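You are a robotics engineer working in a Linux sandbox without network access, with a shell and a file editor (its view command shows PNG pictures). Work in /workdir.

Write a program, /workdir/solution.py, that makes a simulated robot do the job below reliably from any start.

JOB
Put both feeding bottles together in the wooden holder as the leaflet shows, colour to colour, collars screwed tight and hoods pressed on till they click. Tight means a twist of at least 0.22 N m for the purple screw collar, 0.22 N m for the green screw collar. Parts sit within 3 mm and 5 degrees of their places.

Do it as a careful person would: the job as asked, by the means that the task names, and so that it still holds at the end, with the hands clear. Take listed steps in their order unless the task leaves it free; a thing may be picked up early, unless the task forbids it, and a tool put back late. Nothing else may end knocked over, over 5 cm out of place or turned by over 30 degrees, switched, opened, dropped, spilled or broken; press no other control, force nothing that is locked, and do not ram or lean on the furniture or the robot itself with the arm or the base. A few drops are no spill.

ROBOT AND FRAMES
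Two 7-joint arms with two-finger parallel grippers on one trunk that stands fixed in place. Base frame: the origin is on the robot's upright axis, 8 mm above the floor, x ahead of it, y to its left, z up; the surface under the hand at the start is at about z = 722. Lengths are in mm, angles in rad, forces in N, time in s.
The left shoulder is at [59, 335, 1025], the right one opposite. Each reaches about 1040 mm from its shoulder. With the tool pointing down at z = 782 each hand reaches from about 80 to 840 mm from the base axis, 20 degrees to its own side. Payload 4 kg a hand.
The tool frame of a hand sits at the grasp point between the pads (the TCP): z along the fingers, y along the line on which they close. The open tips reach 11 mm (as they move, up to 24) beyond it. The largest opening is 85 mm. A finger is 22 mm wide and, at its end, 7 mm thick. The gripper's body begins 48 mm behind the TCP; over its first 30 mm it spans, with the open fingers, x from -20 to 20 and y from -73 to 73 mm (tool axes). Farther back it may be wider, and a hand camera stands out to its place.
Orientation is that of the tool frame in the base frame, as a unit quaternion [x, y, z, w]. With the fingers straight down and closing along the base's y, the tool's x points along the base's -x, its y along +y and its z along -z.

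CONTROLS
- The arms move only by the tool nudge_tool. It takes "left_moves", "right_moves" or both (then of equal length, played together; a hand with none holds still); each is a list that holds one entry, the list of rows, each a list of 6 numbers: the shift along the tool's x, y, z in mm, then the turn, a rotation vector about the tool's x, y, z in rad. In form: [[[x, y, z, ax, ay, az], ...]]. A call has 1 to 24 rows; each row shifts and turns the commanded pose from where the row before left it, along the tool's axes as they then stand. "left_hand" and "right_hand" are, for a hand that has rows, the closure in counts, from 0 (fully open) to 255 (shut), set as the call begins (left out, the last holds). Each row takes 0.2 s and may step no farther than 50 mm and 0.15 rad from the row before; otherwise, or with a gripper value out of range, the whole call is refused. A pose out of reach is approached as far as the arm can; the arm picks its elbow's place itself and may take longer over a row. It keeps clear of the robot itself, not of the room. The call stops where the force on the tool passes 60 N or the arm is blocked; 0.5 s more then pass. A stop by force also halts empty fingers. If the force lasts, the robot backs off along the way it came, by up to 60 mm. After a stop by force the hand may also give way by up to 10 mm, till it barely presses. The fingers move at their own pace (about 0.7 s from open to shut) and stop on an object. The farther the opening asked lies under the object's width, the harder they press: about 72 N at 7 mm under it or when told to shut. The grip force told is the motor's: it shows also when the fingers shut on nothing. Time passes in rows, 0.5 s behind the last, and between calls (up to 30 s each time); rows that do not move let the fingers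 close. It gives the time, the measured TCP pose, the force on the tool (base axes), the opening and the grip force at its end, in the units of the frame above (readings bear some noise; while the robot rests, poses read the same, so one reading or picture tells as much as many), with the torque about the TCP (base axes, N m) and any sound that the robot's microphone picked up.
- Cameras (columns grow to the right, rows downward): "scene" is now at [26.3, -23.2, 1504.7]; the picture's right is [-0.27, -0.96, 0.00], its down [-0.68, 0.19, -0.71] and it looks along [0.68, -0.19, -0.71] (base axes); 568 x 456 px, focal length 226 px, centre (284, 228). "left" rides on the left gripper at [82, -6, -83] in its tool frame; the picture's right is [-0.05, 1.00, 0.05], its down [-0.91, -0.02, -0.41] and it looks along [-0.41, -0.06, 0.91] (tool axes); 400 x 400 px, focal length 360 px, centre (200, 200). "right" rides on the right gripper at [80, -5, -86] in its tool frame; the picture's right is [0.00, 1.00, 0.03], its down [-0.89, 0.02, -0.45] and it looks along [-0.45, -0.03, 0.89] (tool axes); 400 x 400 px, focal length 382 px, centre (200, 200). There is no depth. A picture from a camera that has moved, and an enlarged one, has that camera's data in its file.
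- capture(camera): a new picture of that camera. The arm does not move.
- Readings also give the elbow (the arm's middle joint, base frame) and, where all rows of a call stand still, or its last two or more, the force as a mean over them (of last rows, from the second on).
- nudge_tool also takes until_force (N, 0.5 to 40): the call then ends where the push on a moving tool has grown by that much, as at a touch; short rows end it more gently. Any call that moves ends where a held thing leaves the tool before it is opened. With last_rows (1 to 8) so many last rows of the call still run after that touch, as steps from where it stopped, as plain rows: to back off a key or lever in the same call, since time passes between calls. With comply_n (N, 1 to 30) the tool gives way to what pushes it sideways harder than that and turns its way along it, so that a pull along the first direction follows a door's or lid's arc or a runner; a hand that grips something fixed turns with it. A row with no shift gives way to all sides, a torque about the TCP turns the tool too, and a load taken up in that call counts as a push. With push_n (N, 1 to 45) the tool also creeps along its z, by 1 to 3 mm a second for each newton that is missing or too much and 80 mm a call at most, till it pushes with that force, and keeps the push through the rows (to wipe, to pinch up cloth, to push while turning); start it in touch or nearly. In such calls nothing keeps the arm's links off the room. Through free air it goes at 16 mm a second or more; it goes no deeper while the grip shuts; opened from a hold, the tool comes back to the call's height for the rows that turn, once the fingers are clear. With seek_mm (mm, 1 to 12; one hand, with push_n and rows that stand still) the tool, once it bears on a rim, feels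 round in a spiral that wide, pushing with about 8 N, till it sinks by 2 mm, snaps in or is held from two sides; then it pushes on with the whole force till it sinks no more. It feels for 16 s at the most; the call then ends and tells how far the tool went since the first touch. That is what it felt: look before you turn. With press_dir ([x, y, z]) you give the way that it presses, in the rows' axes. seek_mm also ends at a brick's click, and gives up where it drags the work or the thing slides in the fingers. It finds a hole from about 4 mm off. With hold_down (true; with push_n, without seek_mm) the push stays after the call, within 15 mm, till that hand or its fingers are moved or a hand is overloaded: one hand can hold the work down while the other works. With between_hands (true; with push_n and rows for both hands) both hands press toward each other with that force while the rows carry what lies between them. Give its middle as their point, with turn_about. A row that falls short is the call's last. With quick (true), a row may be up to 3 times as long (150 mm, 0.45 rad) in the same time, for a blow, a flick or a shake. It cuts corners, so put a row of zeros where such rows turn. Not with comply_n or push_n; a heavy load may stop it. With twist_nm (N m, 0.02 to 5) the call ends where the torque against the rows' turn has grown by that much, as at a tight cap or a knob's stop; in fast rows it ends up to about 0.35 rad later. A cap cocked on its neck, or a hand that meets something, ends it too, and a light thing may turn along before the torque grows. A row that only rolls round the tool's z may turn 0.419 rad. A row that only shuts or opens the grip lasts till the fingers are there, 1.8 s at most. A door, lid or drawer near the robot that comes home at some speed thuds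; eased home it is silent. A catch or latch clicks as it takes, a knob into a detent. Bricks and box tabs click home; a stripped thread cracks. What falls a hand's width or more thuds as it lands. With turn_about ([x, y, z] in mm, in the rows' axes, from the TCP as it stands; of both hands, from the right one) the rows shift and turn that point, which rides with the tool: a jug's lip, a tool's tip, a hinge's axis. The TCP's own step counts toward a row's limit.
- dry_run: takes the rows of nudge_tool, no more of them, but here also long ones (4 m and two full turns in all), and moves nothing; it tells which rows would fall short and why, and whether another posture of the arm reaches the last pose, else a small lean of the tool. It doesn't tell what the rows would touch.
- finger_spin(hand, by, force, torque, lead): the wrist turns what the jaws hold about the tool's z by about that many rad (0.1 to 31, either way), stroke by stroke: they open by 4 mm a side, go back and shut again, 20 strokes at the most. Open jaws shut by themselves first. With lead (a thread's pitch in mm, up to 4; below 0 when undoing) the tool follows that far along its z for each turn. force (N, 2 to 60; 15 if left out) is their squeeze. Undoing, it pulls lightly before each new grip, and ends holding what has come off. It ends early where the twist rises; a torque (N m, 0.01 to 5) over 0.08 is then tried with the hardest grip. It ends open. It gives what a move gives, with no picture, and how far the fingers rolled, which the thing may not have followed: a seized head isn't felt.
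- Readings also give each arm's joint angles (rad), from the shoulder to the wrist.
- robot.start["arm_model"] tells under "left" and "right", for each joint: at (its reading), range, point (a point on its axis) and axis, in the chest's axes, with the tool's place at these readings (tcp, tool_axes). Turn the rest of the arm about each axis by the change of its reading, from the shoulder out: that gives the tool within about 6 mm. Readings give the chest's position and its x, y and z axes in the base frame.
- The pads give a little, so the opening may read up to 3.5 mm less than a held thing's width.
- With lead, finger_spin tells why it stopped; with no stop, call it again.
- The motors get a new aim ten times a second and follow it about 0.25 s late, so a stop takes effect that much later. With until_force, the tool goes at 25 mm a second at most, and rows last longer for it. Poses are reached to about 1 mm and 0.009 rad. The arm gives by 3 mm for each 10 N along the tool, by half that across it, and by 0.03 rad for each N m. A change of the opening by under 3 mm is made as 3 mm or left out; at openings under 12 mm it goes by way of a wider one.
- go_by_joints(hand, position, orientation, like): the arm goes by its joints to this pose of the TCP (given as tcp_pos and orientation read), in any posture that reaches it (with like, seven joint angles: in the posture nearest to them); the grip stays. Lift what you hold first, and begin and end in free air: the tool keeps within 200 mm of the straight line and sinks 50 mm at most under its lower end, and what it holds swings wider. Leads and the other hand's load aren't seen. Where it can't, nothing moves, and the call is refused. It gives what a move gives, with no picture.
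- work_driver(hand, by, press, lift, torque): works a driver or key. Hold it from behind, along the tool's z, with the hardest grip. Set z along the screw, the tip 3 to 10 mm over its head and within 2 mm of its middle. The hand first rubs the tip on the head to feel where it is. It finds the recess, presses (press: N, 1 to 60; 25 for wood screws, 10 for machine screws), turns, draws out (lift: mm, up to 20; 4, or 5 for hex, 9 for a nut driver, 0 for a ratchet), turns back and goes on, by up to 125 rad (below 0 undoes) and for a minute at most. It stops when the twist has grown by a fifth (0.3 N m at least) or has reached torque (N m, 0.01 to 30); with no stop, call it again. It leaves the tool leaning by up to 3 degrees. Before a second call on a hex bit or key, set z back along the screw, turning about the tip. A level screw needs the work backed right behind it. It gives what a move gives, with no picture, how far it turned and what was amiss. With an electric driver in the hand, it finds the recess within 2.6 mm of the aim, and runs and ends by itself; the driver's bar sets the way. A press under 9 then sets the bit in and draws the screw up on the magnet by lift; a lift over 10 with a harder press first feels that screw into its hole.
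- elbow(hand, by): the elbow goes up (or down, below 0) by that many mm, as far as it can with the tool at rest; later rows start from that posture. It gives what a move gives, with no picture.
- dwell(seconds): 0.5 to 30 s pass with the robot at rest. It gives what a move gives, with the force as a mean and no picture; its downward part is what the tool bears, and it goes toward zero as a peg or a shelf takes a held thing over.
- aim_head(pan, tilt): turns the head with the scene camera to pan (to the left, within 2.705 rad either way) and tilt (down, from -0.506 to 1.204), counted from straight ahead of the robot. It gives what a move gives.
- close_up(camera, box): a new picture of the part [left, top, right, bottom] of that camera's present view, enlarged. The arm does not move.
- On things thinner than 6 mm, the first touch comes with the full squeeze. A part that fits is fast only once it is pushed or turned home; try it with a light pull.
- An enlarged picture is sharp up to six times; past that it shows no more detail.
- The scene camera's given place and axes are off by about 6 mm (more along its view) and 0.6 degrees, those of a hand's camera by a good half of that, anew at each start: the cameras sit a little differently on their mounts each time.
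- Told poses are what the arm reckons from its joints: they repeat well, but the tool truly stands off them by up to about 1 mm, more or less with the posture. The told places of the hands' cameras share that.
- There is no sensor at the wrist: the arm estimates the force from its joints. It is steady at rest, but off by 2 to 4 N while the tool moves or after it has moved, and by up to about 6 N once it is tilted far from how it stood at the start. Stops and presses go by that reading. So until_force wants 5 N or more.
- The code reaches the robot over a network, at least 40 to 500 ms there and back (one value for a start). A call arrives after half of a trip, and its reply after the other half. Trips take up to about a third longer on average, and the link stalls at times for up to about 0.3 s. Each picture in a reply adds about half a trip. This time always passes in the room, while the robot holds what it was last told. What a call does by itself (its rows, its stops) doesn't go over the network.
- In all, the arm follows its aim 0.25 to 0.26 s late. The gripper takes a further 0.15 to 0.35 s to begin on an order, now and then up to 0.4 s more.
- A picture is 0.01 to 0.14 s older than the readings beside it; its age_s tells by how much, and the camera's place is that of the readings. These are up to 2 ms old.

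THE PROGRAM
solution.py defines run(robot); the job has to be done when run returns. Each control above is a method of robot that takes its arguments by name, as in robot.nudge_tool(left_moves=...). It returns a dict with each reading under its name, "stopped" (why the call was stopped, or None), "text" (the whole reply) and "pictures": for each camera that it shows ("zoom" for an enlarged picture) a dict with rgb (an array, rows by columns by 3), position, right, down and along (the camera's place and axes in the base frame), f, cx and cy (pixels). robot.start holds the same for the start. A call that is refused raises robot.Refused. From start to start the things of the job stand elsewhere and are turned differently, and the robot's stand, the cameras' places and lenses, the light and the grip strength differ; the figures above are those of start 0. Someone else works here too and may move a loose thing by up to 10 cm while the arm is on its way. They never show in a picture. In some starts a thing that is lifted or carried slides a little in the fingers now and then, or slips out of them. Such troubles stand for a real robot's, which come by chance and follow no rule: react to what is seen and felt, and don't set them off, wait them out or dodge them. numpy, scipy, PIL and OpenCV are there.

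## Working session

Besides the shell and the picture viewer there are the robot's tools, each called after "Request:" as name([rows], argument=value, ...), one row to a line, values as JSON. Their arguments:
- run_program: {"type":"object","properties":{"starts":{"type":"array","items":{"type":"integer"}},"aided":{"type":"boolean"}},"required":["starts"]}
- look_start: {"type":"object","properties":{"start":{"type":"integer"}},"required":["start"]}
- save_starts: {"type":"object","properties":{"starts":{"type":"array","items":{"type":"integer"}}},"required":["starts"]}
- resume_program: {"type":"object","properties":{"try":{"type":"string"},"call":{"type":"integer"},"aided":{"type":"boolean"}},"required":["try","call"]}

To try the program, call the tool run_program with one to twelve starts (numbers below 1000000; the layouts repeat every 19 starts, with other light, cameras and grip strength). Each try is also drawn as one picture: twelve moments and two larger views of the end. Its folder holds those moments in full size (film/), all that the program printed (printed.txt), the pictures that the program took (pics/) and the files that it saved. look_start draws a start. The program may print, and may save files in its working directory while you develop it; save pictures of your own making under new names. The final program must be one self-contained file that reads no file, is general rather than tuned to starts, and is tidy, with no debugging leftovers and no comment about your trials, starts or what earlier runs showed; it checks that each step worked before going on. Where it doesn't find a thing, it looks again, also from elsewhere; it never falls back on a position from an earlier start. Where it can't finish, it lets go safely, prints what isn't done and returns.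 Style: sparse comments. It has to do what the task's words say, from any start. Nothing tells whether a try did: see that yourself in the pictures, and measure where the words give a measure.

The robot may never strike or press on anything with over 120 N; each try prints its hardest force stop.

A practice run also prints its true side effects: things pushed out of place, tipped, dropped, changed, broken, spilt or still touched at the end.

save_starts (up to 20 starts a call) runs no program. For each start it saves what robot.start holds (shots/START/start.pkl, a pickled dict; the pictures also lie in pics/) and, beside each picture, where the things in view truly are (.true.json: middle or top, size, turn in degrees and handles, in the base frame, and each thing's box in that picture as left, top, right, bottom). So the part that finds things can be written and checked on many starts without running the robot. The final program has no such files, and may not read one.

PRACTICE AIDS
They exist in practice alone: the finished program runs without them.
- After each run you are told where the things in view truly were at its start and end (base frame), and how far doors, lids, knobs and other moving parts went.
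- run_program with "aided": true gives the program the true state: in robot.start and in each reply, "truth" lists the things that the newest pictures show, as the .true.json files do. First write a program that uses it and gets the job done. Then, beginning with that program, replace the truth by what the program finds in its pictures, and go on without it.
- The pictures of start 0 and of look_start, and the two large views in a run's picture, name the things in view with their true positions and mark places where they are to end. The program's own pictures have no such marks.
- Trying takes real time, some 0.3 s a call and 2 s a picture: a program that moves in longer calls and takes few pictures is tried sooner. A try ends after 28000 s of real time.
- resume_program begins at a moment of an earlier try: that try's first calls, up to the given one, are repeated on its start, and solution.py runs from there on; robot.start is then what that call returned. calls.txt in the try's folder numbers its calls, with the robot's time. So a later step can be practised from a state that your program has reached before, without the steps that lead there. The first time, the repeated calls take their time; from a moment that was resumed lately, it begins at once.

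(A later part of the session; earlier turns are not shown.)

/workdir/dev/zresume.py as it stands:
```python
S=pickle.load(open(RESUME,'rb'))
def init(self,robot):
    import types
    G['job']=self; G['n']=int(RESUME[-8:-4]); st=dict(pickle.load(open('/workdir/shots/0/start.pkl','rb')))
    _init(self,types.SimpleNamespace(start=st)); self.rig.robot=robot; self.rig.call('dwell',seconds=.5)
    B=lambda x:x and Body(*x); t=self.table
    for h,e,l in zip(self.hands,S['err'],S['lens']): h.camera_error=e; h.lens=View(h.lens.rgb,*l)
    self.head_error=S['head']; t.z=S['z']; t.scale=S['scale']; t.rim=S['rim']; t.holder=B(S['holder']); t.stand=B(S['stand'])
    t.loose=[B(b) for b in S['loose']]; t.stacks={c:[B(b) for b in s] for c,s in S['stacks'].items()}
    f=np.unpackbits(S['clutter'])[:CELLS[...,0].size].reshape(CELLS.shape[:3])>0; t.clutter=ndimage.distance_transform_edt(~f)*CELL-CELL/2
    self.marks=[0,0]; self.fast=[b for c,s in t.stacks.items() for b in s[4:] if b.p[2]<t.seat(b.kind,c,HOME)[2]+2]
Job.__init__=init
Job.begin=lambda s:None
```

```bash
cd /workdir && ls && wc -l src/*.py dev/zdebug.py && cat dev/build.sh && cat dev/lg && cat dev/resume.sh && ls runs | tail -30
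```

```text
dev
m.png
m2.png
pics
runs
shots
solution.py
src
start0
   85 src/a_base.py
  243 src/b_shapes.py
  156 src/c_fit.py
  130 src/d_find.py
  128 src/e_table.py
  160 src/f_arm.py
  170 src/g_plan.py
  545 src/h_job.py
   76 dev/zdebug.py
 1693 total
#!/bin/bash
# no arg: dev/sol.py only; d: debug solution; c: clean solution
cd /workdir; cat src/[a-z]_*.py > dev/sol.py
[ "$1" = d ] && cat dev/sol.py dev/zdebug.py > solution.py
[ "$1" = c ] && cp dev/sol.py solution.py
python3 -m py_compile dev/sol.py
#!/bin/bash
# lg RUN FROM TO [grep]
awk -v a=${2:-0} -v b=${3:-99999} '$1>=a && $1<=b' /workdir/runs/$1*/log.txt | grep -v "grip ->.*F 0$\|-> None" | grep -E "${4:-.}" | sed 's/array//g; s/np.float64//g; s/  */ /g; s/\[ /[/g; s/ (first [^)]*)//; s/stopped in row \([0-9]*\) ([a-z]* hand): the force on the tool changed by[a-z ]*/touch \1 /' | cut -c1-${W:-170}
#!/bin/bash
cd /workdir; dev/build.sh d; printf "RESUME='/workdir/runs/%s/state%04d.pkl'\n" $1 $2 >> solution.py; cat dev/zresume.py >> solution.py; [ -n "$3" ] && cat $3 >> solution.py; true
004_start0
005_start0
006_start0
007_start0
008_start0
009_start0
010_start0
011_start0
012_start0
013_start0
014_start0
014_start3
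014_start5
015_start0
015_start3
016_start0
017_start0
018_start0
019_start19
019_start20
019_start21
019_start22
019_start23
019_start24
019_start25
019_start26
020_start22
020_start24
021_start0
022_start0
```

```bash
cd /workdir && cat src/a_base.py src/b_shapes.py
```

```text
"""Assembles two feeding bottles in their wooden holder.

The head camera maps the table. Every part is a solid of revolution, so the hand
cameras measure it by fitting its outline: on the table, in the fingers and in its
seat. Lengths are in mm; shapes are nominal and share one scale that is measured.
"""
import itertools
from collections import Counter

import cv2
import numpy as np
from scipy import ndimage
from scipy.optimize import least_squares
from scipy.spatial.distance import cdist
from scipy.spatial.transform import Rotation

UP = np.array([0.0, 0.0, 1.0])
SIDES = {"left": 1, "right": -1}
COLOURS = ("purple", "green")


class Trouble(Exception):
    """A step did not work out."""


# ---------------------------------------------------------------- geometry

def unit(v):
    return v / (np.linalg.norm(v, axis=-1, keepdims=True) + 1e-12)


def length(v):
    return float(np.linalg.norm(v))


def turn(w):
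    return cv2.Rodrigues(np.asarray(w, float))[0]


def turn_of(R):
    return Rotation.from_matrix(R).as_rotvec()


def wrap(a):
    return (a + np.pi) % (2 * np.pi) - np.pi


def heading(v):
    return float(np.arctan2(v[1], v[0]))


def level(a):
    return np.array([np.cos(a), np.sin(a), 0.0])


def angle(a, b):
    return float(np.arccos(np.clip(unit(a) @ unit(b), -1, 1)))


def swing(a, b):
    """The shortest rotation that takes direction a to direction b."""
    w = np.cross(a, b)
    if length(w) < 1e-9:
        w = np.cross(a, [0.6, 0.8, 0.01])
    return turn(unit(w) * angle(a, b))


def at_height(p, z):
    return np.array([p[0], p[1], z], float)


def tool_axes(yaw, tilt=0.0):
    """Fingers down, camera on the side `yaw`, tips leaning to that side by `tilt`."""
    return turn(UP * yaw) @ turn([0, -tilt, 0]) @ np.diag([1.0, -1.0, -1.0])


def tip_reach(opening):
    """How far the finger tips stand beyond the TCP."""
    return float(np.interp(opening, [0, 20, 35, 45, 55, 65, 75, 85], [24.3, 24.1, 23.0, 21.7, 20.0, 17.7, 14.8, 11.2]))


def counts(opening):
    widths, closures = [0, 8.8, 18.5, 35.1, 52.5, 68.4, 85.3], [255, 230, 200, 150, 100, 50, 0]
    return int(round(float(np.interp(opening, widths, closures))))


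# ---------------------------------------------------------------- shapes

class Lathe:
    """A solid of revolution. Its (r, z) profile runs up the outside and down the inside."""

    def __init__(self, outer, inner=(), rings=(), paint=None):
        self.profile = np.array(list(outer) + list(inner), float)
        self.outer = np.array(outer, float)
        self.rings = rings
        self.radius, self.height = self.outer.max(axis=0)
        self.paint = np.array(paint or [*self.profile, outer[0]], float)
        self.solid = np.zeros((int(self.height * 8) + 3, int(self.radius * 8) + 3), np.uint8)
        cv2.fillPoly(self.solid, [np.round(self.profile * 8).astype(np.int32)], 1)
        self.solid = cv2.erode(self.solid, np.ones((3, 3), np.uint8)).astype(bool)
        self.solid[0] = False

    def hides(self, points, eye):
        """Which of the points (own frame) the solid hides from the eye."""
        way = unit(eye - points)
        middle = np.sum((UP * self.height / 2 - points) * way, axis=1)
        span = np.hypot(self.radius, self.height / 2)
        first, last = np.maximum(middle - span, 0.4), np.maximum(middle + span, 0.5)
        steps = first[:, None] + (last - first)[:, None] * np.linspace(0, 1, 70) ** 1.5
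        q = points[:, None] + way[:, None] * steps[..., None]
        r = np.minimum(np.hypot(q[..., 0], q[..., 1]) * 8 + 0.5, self.solid.shape[1] - 1).astype(int)
        z = np.clip(q[..., 2] * 8 + 0.5, 0, self.solid.shape[0] - 1).astype(int)
        return self.solid[z, r].any(axis=1)

    def edges(self, eye, gap):
        """Points and tangents of the outlines and creases that the eye (own frame) sees."""
        rho, azimuth = max(np.hypot(eye[0], eye[1]), 1e-3), heading(eye)
        corners = self.profile
        sides = np.roll(corners, -1, axis=0) - corners
        normals = unit(sides[:, ::-1] * [1, -1])
        found = []

        def circle(r, z, before, after):
            a = np.linspace(0, 2 * np.pi, max(8, int(2 * np.pi * r / gap)), endpoint=False)
            sight = np.stack([rho * np.cos(a) - r, np.full_like(a, eye[2] - z)], axis=1)
            f0, f1 = sight @ before > 0, sight @ after > 0
            sharp = before @ after < 0.75 or before is after
            a = a[(f0 != f1) | (f0 & f1 & sharp)] + azimuth
            zero = np.zeros_like(a)
            found.append(np.stack([r * np.cos(a), r * np.sin(a), z + zero, -np.sin(a), np.cos(a), zero], axis=1))

        for i, ((r, z), side, normal) in enumerate(zip(corners, sides, normals)):
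            if r > 0.5:
                circle(r, z, normals[i - 1], normal)
            if abs(normal[0]) < 1e-3 or max(r, r + side[0]) < 0.5:
                continue
            c = (r * normal[0] - normal[1] * (eye[2] - z)) / (normal[0] * rho)
            if abs(c) < 1:
                n = max(1, int(round(length(side) / gap)))
                rz = corners[i] + side * ((np.arange(n) + 0.5) / n)[:, None]
                for a in (azimuth + np.arccos(c), azimuth - np.arccos(c)):
                    lift = np.array([level(a), UP])
                    found.append(np.hstack([rz @ lift, np.tile(unit(side) @ lift, (n, 1))]))
        wall = np.array([1.0, 0.0])
        for r, z in self.rings:
            circle(r, z, wall, wall)
        found = np.vstack(found)
        found = found[~self.hides(found[:, :3], eye)]
        return found[:, :3], found[:, 3:]

    def patches(self, painted=False):
        """Quadrilaterals that cover the surface, or its coloured part."""
        rz = self.paint if painted else np.vstack([self.profile, self.profile[0]])
        a = np.linspace(0, 2 * np.pi, 17)
        grid = np.stack([np.outer(rz[:, 0], np.cos(a)), np.outer(rz[:, 0], np.sin(a)),
                         np.outer(rz[:, 1], np.ones_like(a))], axis=-1)
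        return np.stack([grid[:-1, :-1], grid[1:, :-1], grid[1:, 1:], grid[:-1, 1:]], axis=2).reshape(-1, 4, 3)

    def distance(self, q):
        """A rough distance of points (own frame) from the solid."""
        z = np.clip(q[..., 2], 0, self.height)
        widest = np.maximum.accumulate(self.outer[::-1, 0])[::-1]
        out = np.hypot(q[..., 0], q[..., 1]) - np.interp(z - 4, self.outer[:, 1], widest)
        over = np.maximum(q[..., 2] - self.height, -q[..., 2])
        return np.hypot(np.maximum(out, 0), np.maximum(over, 0)) + np.minimum(np.maximum(out, over), 0)


class Block:
    """A block with two round holes in its top, on its x axis."""

    def __init__(self, size, pitch, bore, floor):
        self.half = np.array(size[:2]) / 2
        self.height, self.pitch, self.bore, self.floor = size[2], pitch, bore, floor
        self.radius = length(self.half)
        self.top = np.array([[*(self.half * k), self.height] for k in ((1, 1), (-1, 1), (-1, -1), (1, -1))])

    def hides(self, points, eye):
        way = eye - points
        on_top = points + way * ((self.height - points[:, 2]) / way[:, 2])[:, None]
        q = points[:, None] + (on_top - points)[:, None] * np.linspace(0.1, 1, 8)[:, None]
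        return (points[:, 2] < self.height - 0.1) & (abs(q[..., :2]) < self.half).all(axis=2).any(axis=1)

    def edges(self, eye, gap):
        points, tangents = [], []
        for a, b in zip(self.top, np.roll(self.top, -1, axis=0)):
            f = np.linspace(0.05, 0.95, int(length(b - a) / gap / 2))[:, None]
            points.append(a + (b - a) * f)
            tangents.append(unit(b - a) + 0 * f)
        a = np.linspace(0, 2 * np.pi, int(2 * np.pi * self.bore / gap), endpoint=False)
        for x in (-self.pitch, self.pitch):
            points.append(np.stack([x + self.bore * np.cos(a), self.bore * np.sin(a), self.height + 0 * a], axis=1))
            tangents.append(np.stack([-np.sin(a), np.cos(a), 0 * a], axis=1))
        return np.vstack(points), np.vstack(tangents)

    def patches(self, painted=False):
        top, foot = self.top, self.top * [1, 1, 0]
        return np.array([top[::-1]] + [[top[i - 1], top[i], foot[i], foot[i - 1]] for i in range(4)])

    def distance(self, q):
        return box_distance(q, np.array([*-self.half, 0]), np.array([*self.half, self.height]))


def box_distance(q, low, high):
    d = np.maximum(low - q, q - high)
    return np.linalg.norm(np.maximum(d, 0), axis=-1) + np.minimum(d.max(axis=-1), 0)


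SHAPES = {
    "holder": Block((190, 86, 36), pitch=51, bore=27.2, floor=10),
    "stand": Block((90, 60, 36), pitch=25, bore=5.7, floor=6),
    "bottle": Lathe([(0, 0), (23, 0), (26, 3), (26, 92), (17, 108), (17, 122)],
                    [(15.2, 122), (15.2, 108), (0, 108)],
                    rings=[(26, 70), (26, 86)], paint=[(26, 70), (26, 86)]),
    "insert": Lathe([(4.6, 0), (13.5, 0), (14.5, 1), (14.5, 8), (17.8, 8), (17.8, 10), (11.2, 10), (11.2, 19),
                     (10, 20)], [(6.2, 20), (4.6, 18.4)]),
    "tube": Lathe([(2, 0), (3.2, 0), (4.2, 2), (4.2, 90), (7.5, 90), (7.5, 99), (6.5, 100)], [(2, 100)]),
    "teat": Lathe([(12, 0), (17.8, 0), (17.8, 2.2), (13.9, 2.2), (13.8, 16), (11.3, 24), (5.5, 31), (4.3, 37),
                   (5.5, 40.5), (4, 44), (0, 46)], [(0, 30), (10, 22)]),
    "collar": Lathe([(19.5, 0), (23.6, 0), (23.6, 12), (21.2, 12), (21.2, 18), (20.2, 19)],
                    [(14.2, 19), (14.2, 16.5), (19.5, 16.5)]),
    "hood": Lathe([(22, 0), (24, 0), (24, 37), (14, 52), (10, 53.6), (0, 54)], [(0, 52), (22, 36)],
                  rings=[(24, 4)]),
}


class Body:
    """A shape at a place: `p` is the middle of its foot, the columns of `R` are its axes."""

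    def __init__(self, kind, p, scale, R=None, colour=None, squash=1.0):
        self.kind, self.colour, self.scale, self.squash = kind, colour, scale, squash
        self.shape = SHAPES[kind]
        self.p = np.array(p, float)
        self.R = np.eye(3) if R is None else R
        self.stretch = scale * np.array([1, squash, 1])
        self.score = 0.0

    @property
    def sort(self):
        return self.kind, self.colour

    @property
    def axis(self):
        return self.R[:, 2]

    @property
    def lean(self):
        return angle(self.axis, UP)

    @property
    def middle(self):
        return self.at(self.shape.height / 2)

    @property
    def top(self):
        return self.at(self.shape.height)

    @property
    def span(self):
        """The radius of a ball round the middle that holds the body."""
        return self.scale * np.hypot(self.shape.radius, self.shape.height / 2)

    @property
    def surface(self):
        return self.world(self.shape.patches()).reshape(-1, 3)

    def at(self, height):
        return self.p + self.axis * height * self.scale

    def local(self, points):
        return (points - self.p) @ self.R / self.stretch

    def world(self, points):
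        return (points * self.stretch) @ self.R.T + self.p

    def posed(self, p, R=None):
        return Body(self.kind, p, self.scale, self.R if R is None else R, self.colour, self.squash)

    def turned(self, R, pivot):
        return self.posed(pivot + R @ (self.p - pivot), R @ self.R)

    def resting(self, z):
        """This body, raised or lowered till it touches the level z."""
        return self.posed(self.p + UP * (z - self.surface[:, 2].min()))

    def carried(self, p, R):
        """This body, given in a frame at (p, R), in the base frame."""
        return self.posed(p + R @ self.p, R @ self.R)

    def seen_from(self, p, R):
        return self.posed(R.T @ (self.p - p), R.T @ self.R)

    def hides(self, points, eye):
        way = unit(eye - points)
        near = np.linalg.norm(np.cross(self.middle - points, way), axis=1) < self.span
        near[near] = self.shape.hides(self.local(points[near]), self.local(eye))
        return near

    def distance(self, points):
        return self.shape.distance(self.local(points)) * self.scale

    def edges(self, eye, gap):
        points, tangents = self.shape.edges(self.local(eye), gap)
        return self.world(points), unit(tangents * self.stretch) @ self.R.T

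    def hole(self, sign):
        """The middle of the floor of one of a block's holes."""
        return self.world(np.array([sign * self.shape.pitch, 0, self.shape.floor]))


class Fingers:
    """The finger pads and their links, as far as they show in a hand camera."""

    def __init__(self, p, R, opening):
        self.p, self.R, self.half, self.tip = p, R, opening / 2, tip_reach(opening)

    def hides(self, points, eye):
        q, e = (points - self.p) @ self.R, (eye - self.p) @ self.R
        hidden = np.zeros(len(q), bool)
        boxes = [([-12, self.half - 0.8, -60], [12, self.half + 9, self.tip + 1]),
                 ([-9, self.half + 7, -60], [9, self.half + 17, self.tip - 5]),
                 ([-20, self.half - 3, -90], [20, self.half + 34, self.tip - 37])]
        for (low, high), side in itertools.product(boxes, (1, -1)):
            a = q * [1, side, 1]
            way = e * [1, side, 1] - a + 1e-9
            t0, t1 = (low - a) / way, (high - a) / way
            hidden |= np.maximum(np.minimum(t0, t1).max(axis=1), 0) < np.maximum(t0, t1).min(axis=1)
        return hidden
```

```bash
cd /workdir && cat src/c_fit.py src/d_find.py
```

```text
# ---------------------------------------------------------------- fitting outlines

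class View:
    """A picture with its camera: `eye` is its place, the rows of `axes` its right, down and along."""

    def __init__(self, rgb, eye, axes, f, centre):
        self.rgb, self.eye, self.axes, self.f = rgb, eye, axes, f
        self.centre = np.array(centre, float)
        self.size = np.array(rgb.shape[1::-1])
        self._slopes = None

    @classmethod
    def of(cls, picture):
        u, _, vt = np.linalg.svd([picture["right"], picture["down"], picture["along"]])
        centre = picture["cx"] - 0.5, picture["cy"] - 0.5
        return cls(np.asarray(picture["rgb"]), np.array(picture["position"], float), u @ vt, picture["f"], centre)

    def corrected(self, error):
        """The view with its camera shifted and turned, along and about its own axes."""
        return View(self.rgb, self.eye + error[:3] @ self.axes, turn(error[3:]).T @ self.axes, self.f, self.centre)

    def project(self, points):
        q = (points - self.eye) @ self.axes.T
        return q[..., :2] / np.maximum(q[..., 2:], 1.0) * self.f + self.centre

    def on_plane(self, pixels, z):
        flat = (np.asarray(pixels, float) - self.centre) / self.f
        ray = np.concatenate([flat, np.ones_like(flat[..., :1])], axis=-1) @ self.axes
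        return self.eye + ray * (z - self.eye[2]) / np.minimum(ray[..., 2:], -0.02)

    def mm_per_pixel(self, point):
        return max((point - self.eye) @ self.axes[2], 1.0) / self.f

    def shows(self, pixels, margin=3):
        return ((pixels >= margin) & (pixels < self.size - 1 - margin)).all(axis=-1)

    def shrunk(self, factor):
        if factor > 0.9:
            return self
        rgb = cv2.resize(self.rgb, None, fx=factor, fy=factor, interpolation=cv2.INTER_AREA)
        return View(rgb, self.eye, self.axes, self.f * factor, (self.centre + 0.5) * factor - 0.5)

    def cropped(self, pixel, half):
        low = np.clip(pixel - half, 0, self.size - 8).astype(int)
        high = np.clip(pixel + half, low + 8, self.size).astype(int)
        return View(self.rgb[low[1]:high[1], low[0]:high[0]], self.eye, self.axes, self.f, self.centre - low)

    def contrast(self, pixels, normals):
        """Edge strength across the normals at the pixels (n, m, 2), in units of the grain."""
        if self._slopes is None:
            image = cv2.GaussianBlur(np.log(self.rgb.astype(np.float32) + 25), (0, 0), 0.9)
            grey = image.mean(axis=2, keepdims=True)
            image = grey + 1.8 * (image - grey)
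            dx, dy = cv2.Scharr(image, -1, 1, 0) / 32, cv2.Scharr(image, -1, 0, 1) / 32
            grain = np.clip(np.percentile(np.sqrt((dx * dx + dy * dy).sum(axis=2)), 35), 0.005, 0.012)
            self._slopes = dx / grain, dy / grain
        where = np.ascontiguousarray(pixels, np.float32)
        dx, dy = (cv2.remap(d, where, None, cv2.INTER_LINEAR) for d in self._slopes)
        nx, ny = (normals[:, None, None, k].astype(np.float32) for k in (0, 1))
        across, along = dx * nx + dy * ny, dy * nx - dx * ny
        across, along = (np.sqrt(np.einsum("ijk,ijk->ij", d, d)) for d in (across, along))
        return np.maximum(across - 1.3 * along, 0)

    def mask(self, body, painted=False):
        mask = np.zeros(self.size[::-1], np.uint8)
        quads = body.world(body.shape.patches(painted))
        facing = np.cross(quads[:, 3] - quads[:, 1], quads[:, 2] - quads[:, 0])
        quads = quads[np.sum(facing * (self.eye - quads[:, 0]), axis=1) > 0]
        for quad in np.round(np.clip(self.project(quads), -4000, 4000) * 4).astype(np.int32):
            cv2.fillConvexPoly(mask, quad, 1, shift=2)
        return mask > 0


def image_normals(view, points, tangents):
    return unit(view.project(points + tangents * 0.1) - view.project(points))[:, ::-1] * [1, -1]


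def outline(view, body, screens=(), spacing=4.0):
    """A body's visible edges: points in space, their pixels and their normals in the picture."""
    gap = np.clip(spacing * view.mm_per_pixel(body.middle), 0.9, 5.0)
    points, tangents = body.edges(view.eye, gap)
    keep = view.shows(view.project(points))
    for screen in screens:
        keep &= ~screen.hides(points, view.eye)
    points, tangents = points[keep], tangents[keep]
    return points, view.project(points), image_normals(view, points, tangents)


def nearest_edges(view, pixels, normals, reach):
    """For each pixel, the offset along its normal of the likeliest edge, and how clear that is (0 to 1)."""
    offsets = np.arange(-np.ceil(reach) - 0.5, np.ceil(reach) + 0.6, 0.5)
    c = view.contrast(pixels[:, None] + normals[:, None] * offsets[:, None], normals)
    before, here, after = c[:, :-2], c[:, 1:-1], c[:, 2:]
    clear = here ** 2 / (here ** 2 + 6) * ((here >= before) & (here > after))
    k = np.argmax(clear * here ** 0.15 * np.exp(-(offsets[1:-1] / reach) ** 2), axis=1)
    a, b, d, clear = (v[np.arange(len(k)), k] for v in (before, here, after, clear))
    return offsets[k + 1] + 0.25 * np.clip((a - d) / (a - 2 * b + d - 1e-6), -1, 1), clear


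def slide(view, body, screens, reach):
    """The shift in pixels, up to `reach` mm, that lays the body's outline best on the picture's edges."""
    small = view.shrunk(view.mm_per_pixel(body.middle) / max(0.3, reach / 26))
    _, pixels, normals = outline(small, body, screens, 3.0)
    if len(pixels) < 10:
        return np.zeros(2)
    n = int(np.ceil(reach / small.mm_per_pixel(body.middle)))
    shifts = np.mgrid[-n:n + 1, -n:n + 1].reshape(2, -1).T
    shifts = shifts[np.hypot(*shifts.T) <= n]
    skip = len(pixels) // 160 + 1
    c = small.contrast(pixels[::skip, None] + shifts, normals[::skip])
    score = (c / (c + 5)).mean(axis=0) * (1 - 0.1 * (np.hypot(*shifts.T) / n) ** 2)
    return shifts[np.argmax(score)] * view.f / small.f


def freedom(shift, tilt=(0, 0, 0), R=np.eye(3)):
    """How far a fit may move a body: expected errors along and about the columns of R."""
    return np.kron(np.eye(2), R) * np.array([*shift, *tilt], float)


def fit(view, guess, free, screens=(), search=0.0, reach=2.0, pivot=None):
    """The body near `guess` whose outline matches the picture; its score is the share that does."""
    pivot = guess.middle if pivot is None else pivot

    def posed(x):
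        d = free @ x
        R = turn(d[3:])
        return guess.posed(pivot + d[:3] + R @ (guess.p - pivot), R @ guess.R)

    def flow(points, x):
        arm = points - pivot - (free @ x)[:3]
        moves = free[:3].T[:, None] + np.cross(free[3:].T[:, None], arm)
        return (view.project(points + moves * 1e-3) - view.project(points)) * 1e3

    x = np.zeros(6)
    if search:
        J = flow(guess.middle[None], x)[:, 0].T
        x = J.T @ np.linalg.solve(J @ J.T + 0.01 * np.eye(2), slide(view, guess, screens, search))
    fine = view.mm_per_pixel(guess.middle)
    tolerance = max(0.22, 0.9 * fine)
    for span in np.geomspace(max(reach, 2.5 * fine), 2 * tolerance, 6):
        points, pixels, normals = outline(view, posed(x), screens)
        if len(points) < 12:
            return posed(x)
        offset, clear = nearest_edges(view, pixels, normals, span / fine)
        J = (flow(points, x) * normals).sum(axis=2).T * fine
        step = np.zeros(6)
        for spread in (span, span / 2, span / 3):
            w = clear / (1 + ((offset * fine - J @ step) / spread) ** 2) ** 2
            w *= min(1, 60 / len(w)) / tolerance ** 2
            step = np.linalg.solve((J.T * w) @ J + np.eye(6), (J.T * w) @ offset * fine - x)
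        x = x + step
    body = posed(x)
    body.score = float(np.mean(clear * np.exp(-0.5 * ((offset * fine - J @ step) / tolerance) ** 2)))
    return body



# ---------------------------------------------------------------- finding parts

# Log red/green, log blue/green and log brightness, each less that of the table top.
TINTS = [("table", 0, 0, 0), ("table", 0, 0, -0.4), ("grey", 0.17, -0.1, 0.2), ("dark", 0.2, -0.11, -0.8),
         ("white", 0.27, -0.23, 0.45), ("wood", 0.42, -0.51, 0.15), ("blue", -0.33, 0.16, 0),
         ("purple", 0.57, 0.43, -0.1), ("purple", 0.35, 0.16, 0),
         ("green", -0.51, -0.55, -0.25), ("green", -0.18, -0.36, -0.1)]
PAINTS = {"holder": "wood", "teat": "wood", "insert": "white", "tube": "blue"}
# The leans at which a part comes to rest when it has fallen over.
FALLEN = {"bottle": [1.571], "insert": [np.pi, 1.13, 2.2], "tube": [1.534], "teat": [1.876],
          "collar": [np.pi, 1.571], "hood": [np.pi, 1.571]}
HEADINGS = np.arange(24) * np.pi / 12


def disc(radius):
    return cv2.getStructuringElement(cv2.MORPH_ELLIPSE, (2 * max(1, int(radius)) + 1,) * 2)


def grown(mask, radius):
    return cv2.dilate(mask.astype(np.uint8), disc(radius)) > 0


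def opened(mask, radius):
    return cv2.morphologyEx(mask.astype(np.uint8), cv2.MORPH_OPEN, disc(radius)) > 0


def blobs(mask, least):
    """The pixels (x, y) of each connected patch of at least that area, the largest first."""
    count, labels, stats, _ = cv2.connectedComponentsWithStats(mask.astype(np.uint8))
    large = [k for k in range(1, count) if stats[k, cv2.CC_STAT_AREA] >= least]
    return sorted((np.argwhere(labels == k)[:, ::-1] for k in large), key=len, reverse=True)


class Sighting:
    """A view of the table with its pixels sorted by colour; `bare` are points that mostly show the top."""

    def __init__(self, view, bare):
        self.view = view
        r, g, b = np.log(cv2.GaussianBlur(view.rgb, (0, 0), 0.8).astype(np.float32) + 8).transpose(2, 0, 1)
        tint = np.stack([r - g, b - g, (r + g + b) / 3], axis=-1)
        bare = bare[view.shows(view.project(bare))]
        tint -= np.median(self.sample(tint, bare), axis=0)
        self.nearest = np.argmin([(tint - np.float32(t[1:])) ** 2 @ np.float32([1, 1, 0.1]) for t in TINTS], axis=0)
        self.grain = view.mm_per_pixel(bare.mean(axis=0))

    def sample(self, image, points):
        x, y = np.moveaxis(np.clip(self.view.project(points) + 0.5, 0, self.view.size - 1).astype(int), -1, 0)
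        return image[y, x]

    def painted(self, paint):
        return np.array([t[0] == paint for t in TINTS])[self.nearest]

    def covered(self, bodies):
        mask = np.zeros(self.nearest.shape, bool)
        for body in bodies:
            mask |= self.view.mask(body)
        return mask

    def rim(self, z):
        """The outline of the table top."""
        top = blobs(opened(self.painted("table"), 8 / self.grain), 1)[0]
        return self.view.on_plane(cv2.convexHull(top.astype(np.int32))[:, 0], z)[:, :2].astype(np.float32)

    def paper(self, table):
        """Where the leaflet is, whose pictures look like the parts."""
        mask = np.zeros(self.nearest.shape, np.uint8)
        for blob in blobs(opened(self.painted("white"), 2 / self.grain), 4000 / self.grain ** 2):
            inside = [p for p in blob[::len(blob) // 1500 + 1] if table.inset(self.view.on_plane(p, table.z)) > 40]
            if len(inside) > 2:
                cv2.fillConvexPoly(mask, cv2.convexHull(np.int32(inside)), 1)
        return mask > 0

    def matched(self, evidence, body, blob):
        """The body, slid over the table to where its colour agrees best with a patch, and how well."""
        view = self.view
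        pixel, z = blob.mean(axis=0), body.middle[2]
        body = body.posed(body.p + view.on_plane(pixel, z) - body.middle)
        fine = view.mm_per_pixel(body.middle)
        half = int((1.3 * body.span + 6) / fine)
        blank = np.zeros((2 * half + 1, 2 * half + 1, 3), np.uint8)
        inner = View(blank, view.eye, view.axes, view.f, view.centre - pixel + half).mask(body, painted=True)
        around = grown(inner, 5 / fine) & ~grown(inner, 1)
        pattern = inner / (inner.sum() + 1) - 0.5 * around / (around.sum() + 1)
        reach = int(min(np.ptp(blob, axis=0).max() / 2, 60 / fine) + 25 / fine)
        window = cv2.getRectSubPix(evidence, (2 * (half + reach) + 1,) * 2, tuple(map(float, pixel)))
        _, merit, _, where = cv2.minMaxLoc(cv2.matchTemplate(window, pattern.astype(np.float32), cv2.TM_CCORR))
        return merit, body.posed(body.p + view.on_plane(pixel + where - reach, z) - body.middle)

    def find(self, table, wanted, known):
        """Bodies of the wanted sorts, the clearest first. The known ones explain what they cover."""
        wanted, found = list(wanted), []
        paper = self.paper(table)
        covered = grown(self.covered(known) | opened(self.painted("blue"), 20 / self.grain), 2 / self.grain)
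        for bar, paint in itertools.product((1.5, 1.25, 1.0, 0.85), ("wood", *COLOURS, "blue", "white")):
            painted = self.painted(paint)
            for blob in blobs(opened(painted & ~covered, 1), 90 / self.grain ** 2):
                sorts = {s for s in wanted if PAINTS.get(s[0], s[1]) == paint}
                if not sorts or table.inset(self.view.on_plane(blob.mean(axis=0), table.z + 30)) < -30:
                    continue
                evidence = np.where(covered, 0, np.where(painted, 1, -0.6)).astype(np.float32)
                evidence[[0, -1]] = evidence[:, [0, -1]] = 0
                trials = [self.matched(evidence, b, blob) for s in sorts for b in table.poses(*s, fallen=bar < 1.5)]
                trials = [(merit, b) for merit, b in trials
                          if merit > bar - 0.6 and table.inset(b.middle) > 0 and not self.sample(paper, b.p)]
                trials.sort(key=lambda t: 0.3 * (t[1].lean > 0.3) - t[0])
                trials = [(merit, fit(self.view, b, sliding(b, 6, 0.5), known + found, search=6, reach=4))
                          for merit, b in trials[:5]]
                merits = [merit + b.score - 0.12 * (b.lean > 0.3) for merit, b in trials]
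                if trials and max(merits) > bar:
                    body = trials[np.argmax(merits)][1]
                    wanted.remove(body.sort)
                    found.append(body)
                    covered |= grown(self.view.mask(body), 2 / self.grain)
        return found

    def find_stand(self, table, tubes, screens):
        """The block that these tubes stand in."""
        pitch = SHAPES["stand"].pitch * table.scale
        ways = [heading(tubes[1].p - tubes[0].p)] if len(tubes) > 1 else HEADINGS
        guesses = [Body("stand", at_height(tubes[0].p, table.z) + level(a) * pitch, table.scale, turn(UP * a))
                   for a in ways]
        return max((fit(self.view, g, sliding(g, 1, 0.5), screens, reach=5) for g in guesses), key=lambda b: b.score)


def sliding(body, across, up):
    """The freedom of a body that rests on something level."""
    spins = isinstance(body.shape, Block) or 0.3 < body.lean < 2.8
    return freedom((across, across, up), (0.004, 0.004, 0.1 * spins))
```

```bash
cd /workdir && cat src/e_table.py src/f_arm.py
```

```text
# ---------------------------------------------------------------- the table

ORDER = ("bottle", "insert", "tube", "teat", "collar", "hood")
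# Height of each part's foot over the bottle's foot: as it is put on, and screwed or pressed home.
PUT_ON = {"bottle": 0, "insert": 114, "tube": 44, "teat": 124, "collar": 118, "hood": 129.3}
HOME = {**PUT_ON, "collar": 110.3, "hood": 122.3}
CELL = 10.0
CELLS = np.stack(np.meshgrid(np.arange(200, 1300, CELL), np.arange(-900, 900, CELL), np.arange(0, 500, CELL),
                             indexing="ij"), axis=-1)


def sort_of(kind, colour):
    return kind, None if kind in PAINTS else colour


class Table:
    """What is known of the table and the things on it."""

    def __init__(self):
        self.z, self.scale = 728.0, 1.0
        self.rim = self.holder = self.stand = self.clutter = None
        self.loose = []
        self.stacks = {colour: [] for colour in COLOURS}

    def bodies(self, but=()):
        every = [self.holder, self.stand, *self.loose, *self.stacked()]
        return [b for b in every if b and b not in but]

    def stacked(self):
        return [b for stack in self.stacks.values() for b in stack]

    def inset(self, p):
        return cv2.pointPolygonTest(self.rim, (float(p[0]), float(p[1])), True)

    def bare_points(self):
        points = CELLS[::2, ::2, 0].reshape(-1, 3) + UP * self.z
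        if self.rim is None:
            return points[(abs(points[:, :2] - [600, -50]) < [170, 400]).all(axis=1)]
        return points[[self.inset(p) > 20 for p in points]]

    def poses(self, kind, colour, fallen):
        """The ways in which a thing may rest on the table."""
        upright = Body(kind, UP * self.z, self.scale, colour=colour)
        if kind == "holder":
            return [upright.posed(upright.p, turn(UP * a)) for a in HEADINGS / 2]
        poses = [upright.posed(upright.at(SHAPES["stand"].floor)) if kind == "tube" else upright]
        for lean in FALLEN[kind] if fallen else ():
            lying = upright.posed(upright.p, turn([0, lean, 0])).resting(self.z)
            poses += [lying.turned(turn(UP * a), lying.p) for a in (HEADINGS if lean < 3 else [0])]
        return poses

    def seat(self, kind, colour, heights=PUT_ON):
        """Where a part's foot goes."""
        foot, stack = self.holder.hole(1 if colour == "purple" else -1), self.stacks[colour]
        below = [b for b in stack if b.kind not in (kind, "tube")]
        return at_height(below[-1].middle if below else foot, foot[2] + heights[kind] * self.scale)

    def move_holder(self, holder):
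        """Takes the holder's new place, with what stands in it. Its x axis starts out to the left."""
        old = self.holder if self.stacked() else None
        if holder.R[:, 0] @ (old.R[:, 0] if old else [0, 1, 0]) < 0:
            holder = holder.turned(turn(UP * np.pi), holder.p)
        self.holder = holder.posed(at_height(holder.p, self.z), turn(UP * heading(holder.R[:, 0])))
        for stack in self.stacks.values():
            stack[:] = [b.seen_from(old.p, old.R).carried(self.holder.p, self.holder.R) for b in stack]

    def missing(self, known):
        sorts = [sort_of(kind, colour) for kind in ORDER for colour in COLOURS]
        for body in known:
            if body.sort in sorts:
                sorts.remove(body.sort)
        return sorts

    def take_in(self, view, held=()):
        """Renews the map from a view of the whole table; what is hidden now stays where it was."""
        sighting = Sighting(view, self.bare_points())
        self.rim = sighting.rim(self.z)
        if self.stacked():
            for holder in sighting.find(self, [("holder", None)], []):
                if length(holder.p - self.holder.p) > 8:
                    self.move_holder(holder)
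            known, wanted = [self.holder, *self.stacked()], []
        else:
            known, wanted = [], [("holder", None)]
        found = sighting.find(self, wanted + self.missing([*known, *held]), known)
        remembered, self.loose = self.loose, [b for b in found if b.kind != "holder"]
        for holder in set(found) - set(self.loose):
            self.move_holder(holder)
        covered = sighting.covered(self.bodies())
        for body in remembered:
            apart = all(length(body.middle - b.middle) > 25 for b in self.loose)
            if apart and body.sort in self.missing([*self.bodies(), *held]) and covered[view.mask(body)].mean() > 0.3:
                self.loose.append(body)
        tubes = [b for b in self.loose if b.kind == "tube" and b.lean < 0.3]
        if tubes:
            self.stand = sighting.find_stand(self, tubes, self.bodies(but=[self.stand]))
        self.map_clutter(sighting)

    def map_clutter(self, sighting):
        """Whatever else stands on the table is taken to fill the space that it hides."""
        other = ~sighting.painted("table") & ~grown(sighting.covered(self.bodies()), 5 / sighting.grain)
        filled = sighting.sample(opened(other, 24 / sighting.grain), CELLS + UP * self.z)
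        filled[..., 0] &= np.array([[self.inset(p) > 10 for p in row] for row in CELLS[:, :, 0]])
        filled = np.logical_and.accumulate(filled & (CELLS[..., 2] < 290), axis=2)
        filled[-1, -1, 0] = True
        self.clutter = ndimage.distance_transform_edt(~filled) * CELL - CELL / 2

    def clearance(self, balls, but=()):
        """The least gap between balls (x, y, z, radius) and the things on the table."""
        points, radii = balls[:, :3], balls[:, 3]
        cells = (points - CELLS[0, 0, 0] - UP * self.z) / CELL
        gap = (ndimage.map_coordinates(self.clutter, cells.T, order=1, mode="nearest") - radii).min()
        for body in self.bodies(but):
            if (np.linalg.norm(points - body.middle, axis=1) - radii).min() - body.span < min(gap, 80):
                gap = min(gap, (body.distance(points) - radii).min())
        return min(gap, 80)

    def free_spots(self, but=()):
        """Bare places that both hands reach, the best first."""
        spots = [np.array([x, y, self.z]) for x in range(420, 660, 20) for y in range(-240, 241, 20)]

        def merit(spot):
            room = self.clearance(np.array([[*spot, 0]]), but)
            return min(room, self.inset(spot) - 20) - 0.1 * length(spot[:2] - [500, 0])

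        return sorted(spots, key=merit, reverse=True)


# ---------------------------------------------------------------- arms

LINKS = (420.8, 314.4, 309.5)
PAD_BALLS = 12


class Rig:
    """The robot with its latest readings."""

    def __init__(self, robot):
        self.robot, self.readings = robot, robot.start

    def call(self, control, **arguments):
        try:
            reply = getattr(self.robot, control)(**arguments)
        except self.robot.Refused as refusal:
            raise Trouble(f"{control} was refused: {refusal}") from None
        if "left_tcp_pos" in reply:
            self.readings = reply
        return reply


class Hand:
    """One arm. `held` is the body in its fingers, in the tool's frame."""

    def __init__(self, rig, name):
        self.rig, self.name, self.side = rig, name, SIDES[name]
        self.shoulder = np.array(rig.readings["chest position"]) + [60, 329 * self.side, 0]
        self.signs = np.array([-self.side, 1, self.side, 1, self.side, 1, self.side])
        self.rest = self.shoulder + [270, 190 * self.side, 35], tool_axes(0.6 * self.side)
        view = View.of(rig.readings["pictures"][name])
        self.lens = View(view.rgb, (view.eye - self.p) @ self.R, view.axes @ self.R, view.f, view.centre)
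        self.camera_error = np.zeros(6)
        self.held = None

    def reading(self, what):
        return np.array(self.rig.readings[f"{self.name}_{what}"], float)

    @property
    def p(self):
        return self.reading("tcp_pos")

    @property
    def R(self):
        return Rotation.from_quat(self.reading("orientation")).as_matrix()

    @property
    def opening(self):
        return float(self.reading("grip_width"))

    @property
    def grips(self):
        return self.reading("grip_force") > 2.5

    @property
    def load(self):
        return self.held.carried(self.p, self.R)

    def joints(self, p, R):
        """The joint angles for a pose with the elbow up, or None."""
        upper, fore, hand = LINKS
        wrist = p - R[:, 2] * hand - self.shoulder
        bend = (wrist @ wrist - upper ** 2 - fore ** 2) / (2 * upper * fore)
        if not -0.75 < bend < 0.93 or wrist[0] < 120:
            return None
        elbow = np.arccos(bend)
        lift = angle(wrist, UP) - np.arcsin(fore * np.sin(elbow) / length(wrist))
        M = (turn(UP * heading(wrist)) @ turn([0, lift + elbow, 0])).T @ R
        roll = wrap(2 * heading(M[:, 2])) / 2
        M = turn(-UP * roll) @ M
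        q = np.array([heading(wrist), lift, 0, elbow, roll, np.arctan2(M[0, 2], M[2, 2]),
                      np.arctan2(-M[1, 0], -M[1, 1])])
        return q if abs(q[5]) < 1.95 and abs(q[6]) < 2.85 else None

    def chain(self, q):
        """The shoulder, elbow, wrist and TCP at these joint angles, and the tool's axes."""
        points, R = [self.shoulder], np.eye(3)
        for k, link in enumerate(LINKS):
            R = R @ turn(UP * q[2 * k]) @ turn([0, q[2 * k + 1], 0])
            points.append(points[-1] + R[:, 2] * link)
        return np.array(points), R @ turn(UP * (q[6] + np.pi))

    def balls(self, p, R, q, opening):
        """Balls (x, y, z, radius) that fill the finger pads, then the rest of the hand and the arm."""
        half, tip = opening / 2, tip_reach(opening)
        finger = np.array([(6, half + 4, tip - 5, 5.5), (5, half + 7, tip - 15, 8), (5, half + 7, tip - 29, 8),
                           (8, half + 10, tip - 44, 10), (7, half + 25, tip - 53, 11),
                           (7, half / 2 + 44, tip - 77, 12), (7, 62, tip - 101, 12), (0, 13, -71, 21)])
        fingers = (finger[:, None] * [[1, 1, 1, 1], [-1, 1, 1, 1], [1, -1, 1, 1], [-1, -1, 1, 1]]).reshape(-1, 4)
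        camera = self.lens.eye - 17 * self.lens.axes[2]
        balls = np.vstack([fingers, [(*camera, 24), (-45, 0, -106, 28), (58, 20, -160, 32), (58, -20, -160, 32)],
                           [(0, 0, z, 45) for z in (-135, -190, -250)]])
        balls[:, :3] = p + balls[:, :3] @ R.T
        joints = self.chain(q)[0]
        arm = np.vstack([np.linspace(joints[0], joints[1], 7), np.linspace(joints[1], joints[2], 7)])
        return np.vstack([balls, np.c_[arm, np.full(len(arm), 58)]])

    def present_balls(self):
        return self.balls(self.p, self.R, self.reading("joint angles") * self.signs, self.opening)

    def nudge(self, rows, **options):
        for first in range(0, len(rows), 24):
            moves = {f"{self.name}_moves": [np.array(rows[first:first + 24], float).tolist()]}
            reply = self.rig.call("nudge_tool", **moves, **options)
            if reply["stopped"]:
                break
        return reply

    def follow(self, poses, **options):
        path = [(self.p, self.R), *poses]
        return self.nudge([[*(b - a) @ A, *turn_of(A.T @ B)] for (a, A), (b, B) in zip(path, path[1:])], **options)

    def move(self, p, R=None, step=30.0, **options):
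        """A straight move in rows of at most `step` mm."""
        p0, R0 = self.p, self.R
        w = np.zeros(3) if R is None else turn_of(R @ R0.T)
        n = int(max(length(p - p0) / step, length(w) / 0.12)) + 1
        return self.follow([(p0 + (p - p0) * k / n, turn(w * k / n) @ R0) for k in range(1, n + 1)], **options)

    def settle(self, p, R):
        """A straight move that is repeated till the tool is just there."""
        for _ in range(3):
            if self.move(p, R)["stopped"]:
                raise Trouble(f"the {self.name} hand was stopped on its way")
            if length(self.p - p) < 0.5:
                break

    def swing_to(self, p, R):
        reply = self.rig.call("go_by_joints", hand=self.name, position=p.tolist(),
                              orientation=Rotation.from_matrix(R).as_quat().tolist(),
                              like=(self.joints(p, R) * self.signs).tolist())
        if reply["stopped"] or length(self.p - p) > 15:
            raise Trouble(f"the {self.name} hand was stopped on its way: {reply['stopped']}")

    def grip(self, opening):
        self.nudge([np.zeros(6)], **{f"{self.name}_hand": counts(opening)})

    def camera(self, p, R):
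        lens = self.lens
        return View(lens.rgb, p + R @ lens.eye, lens.axes @ R.T, lens.f, lens.centre).corrected(self.camera_error)

    def screens(self, p, R):
        """What of the hand hides things from its camera."""
        return [Fingers(p, R, self.opening)] + ([self.held.carried(p, R)] if self.held else [])

    def look(self, body=None, margin=0.0):
        """A picture, enlarged to a body and a margin round it."""
        if body is None:
            picture = self.rig.call("capture", camera=self.name)["pictures"][self.name]
        else:
            view = self.camera(self.p, self.R)
            pixels = np.clip(view.project(body.surface), 0, view.size)
            side = np.ptp(pixels, axis=0).max() + 2 * margin / view.mm_per_pixel(body.middle)
            side = int(np.clip(side, view.size.min() / 6, view.size.min()))
            corner = np.clip((pixels.min(axis=0) + pixels.max(axis=0) - side) / 2, 0, view.size - side).astype(int)
            box = [*corner.tolist(), *(corner + side).tolist()]
            picture = self.rig.call("close_up", camera=self.name, box=box)["pictures"]["zoom"]
        return View.of(picture).corrected(self.camera_error)
```

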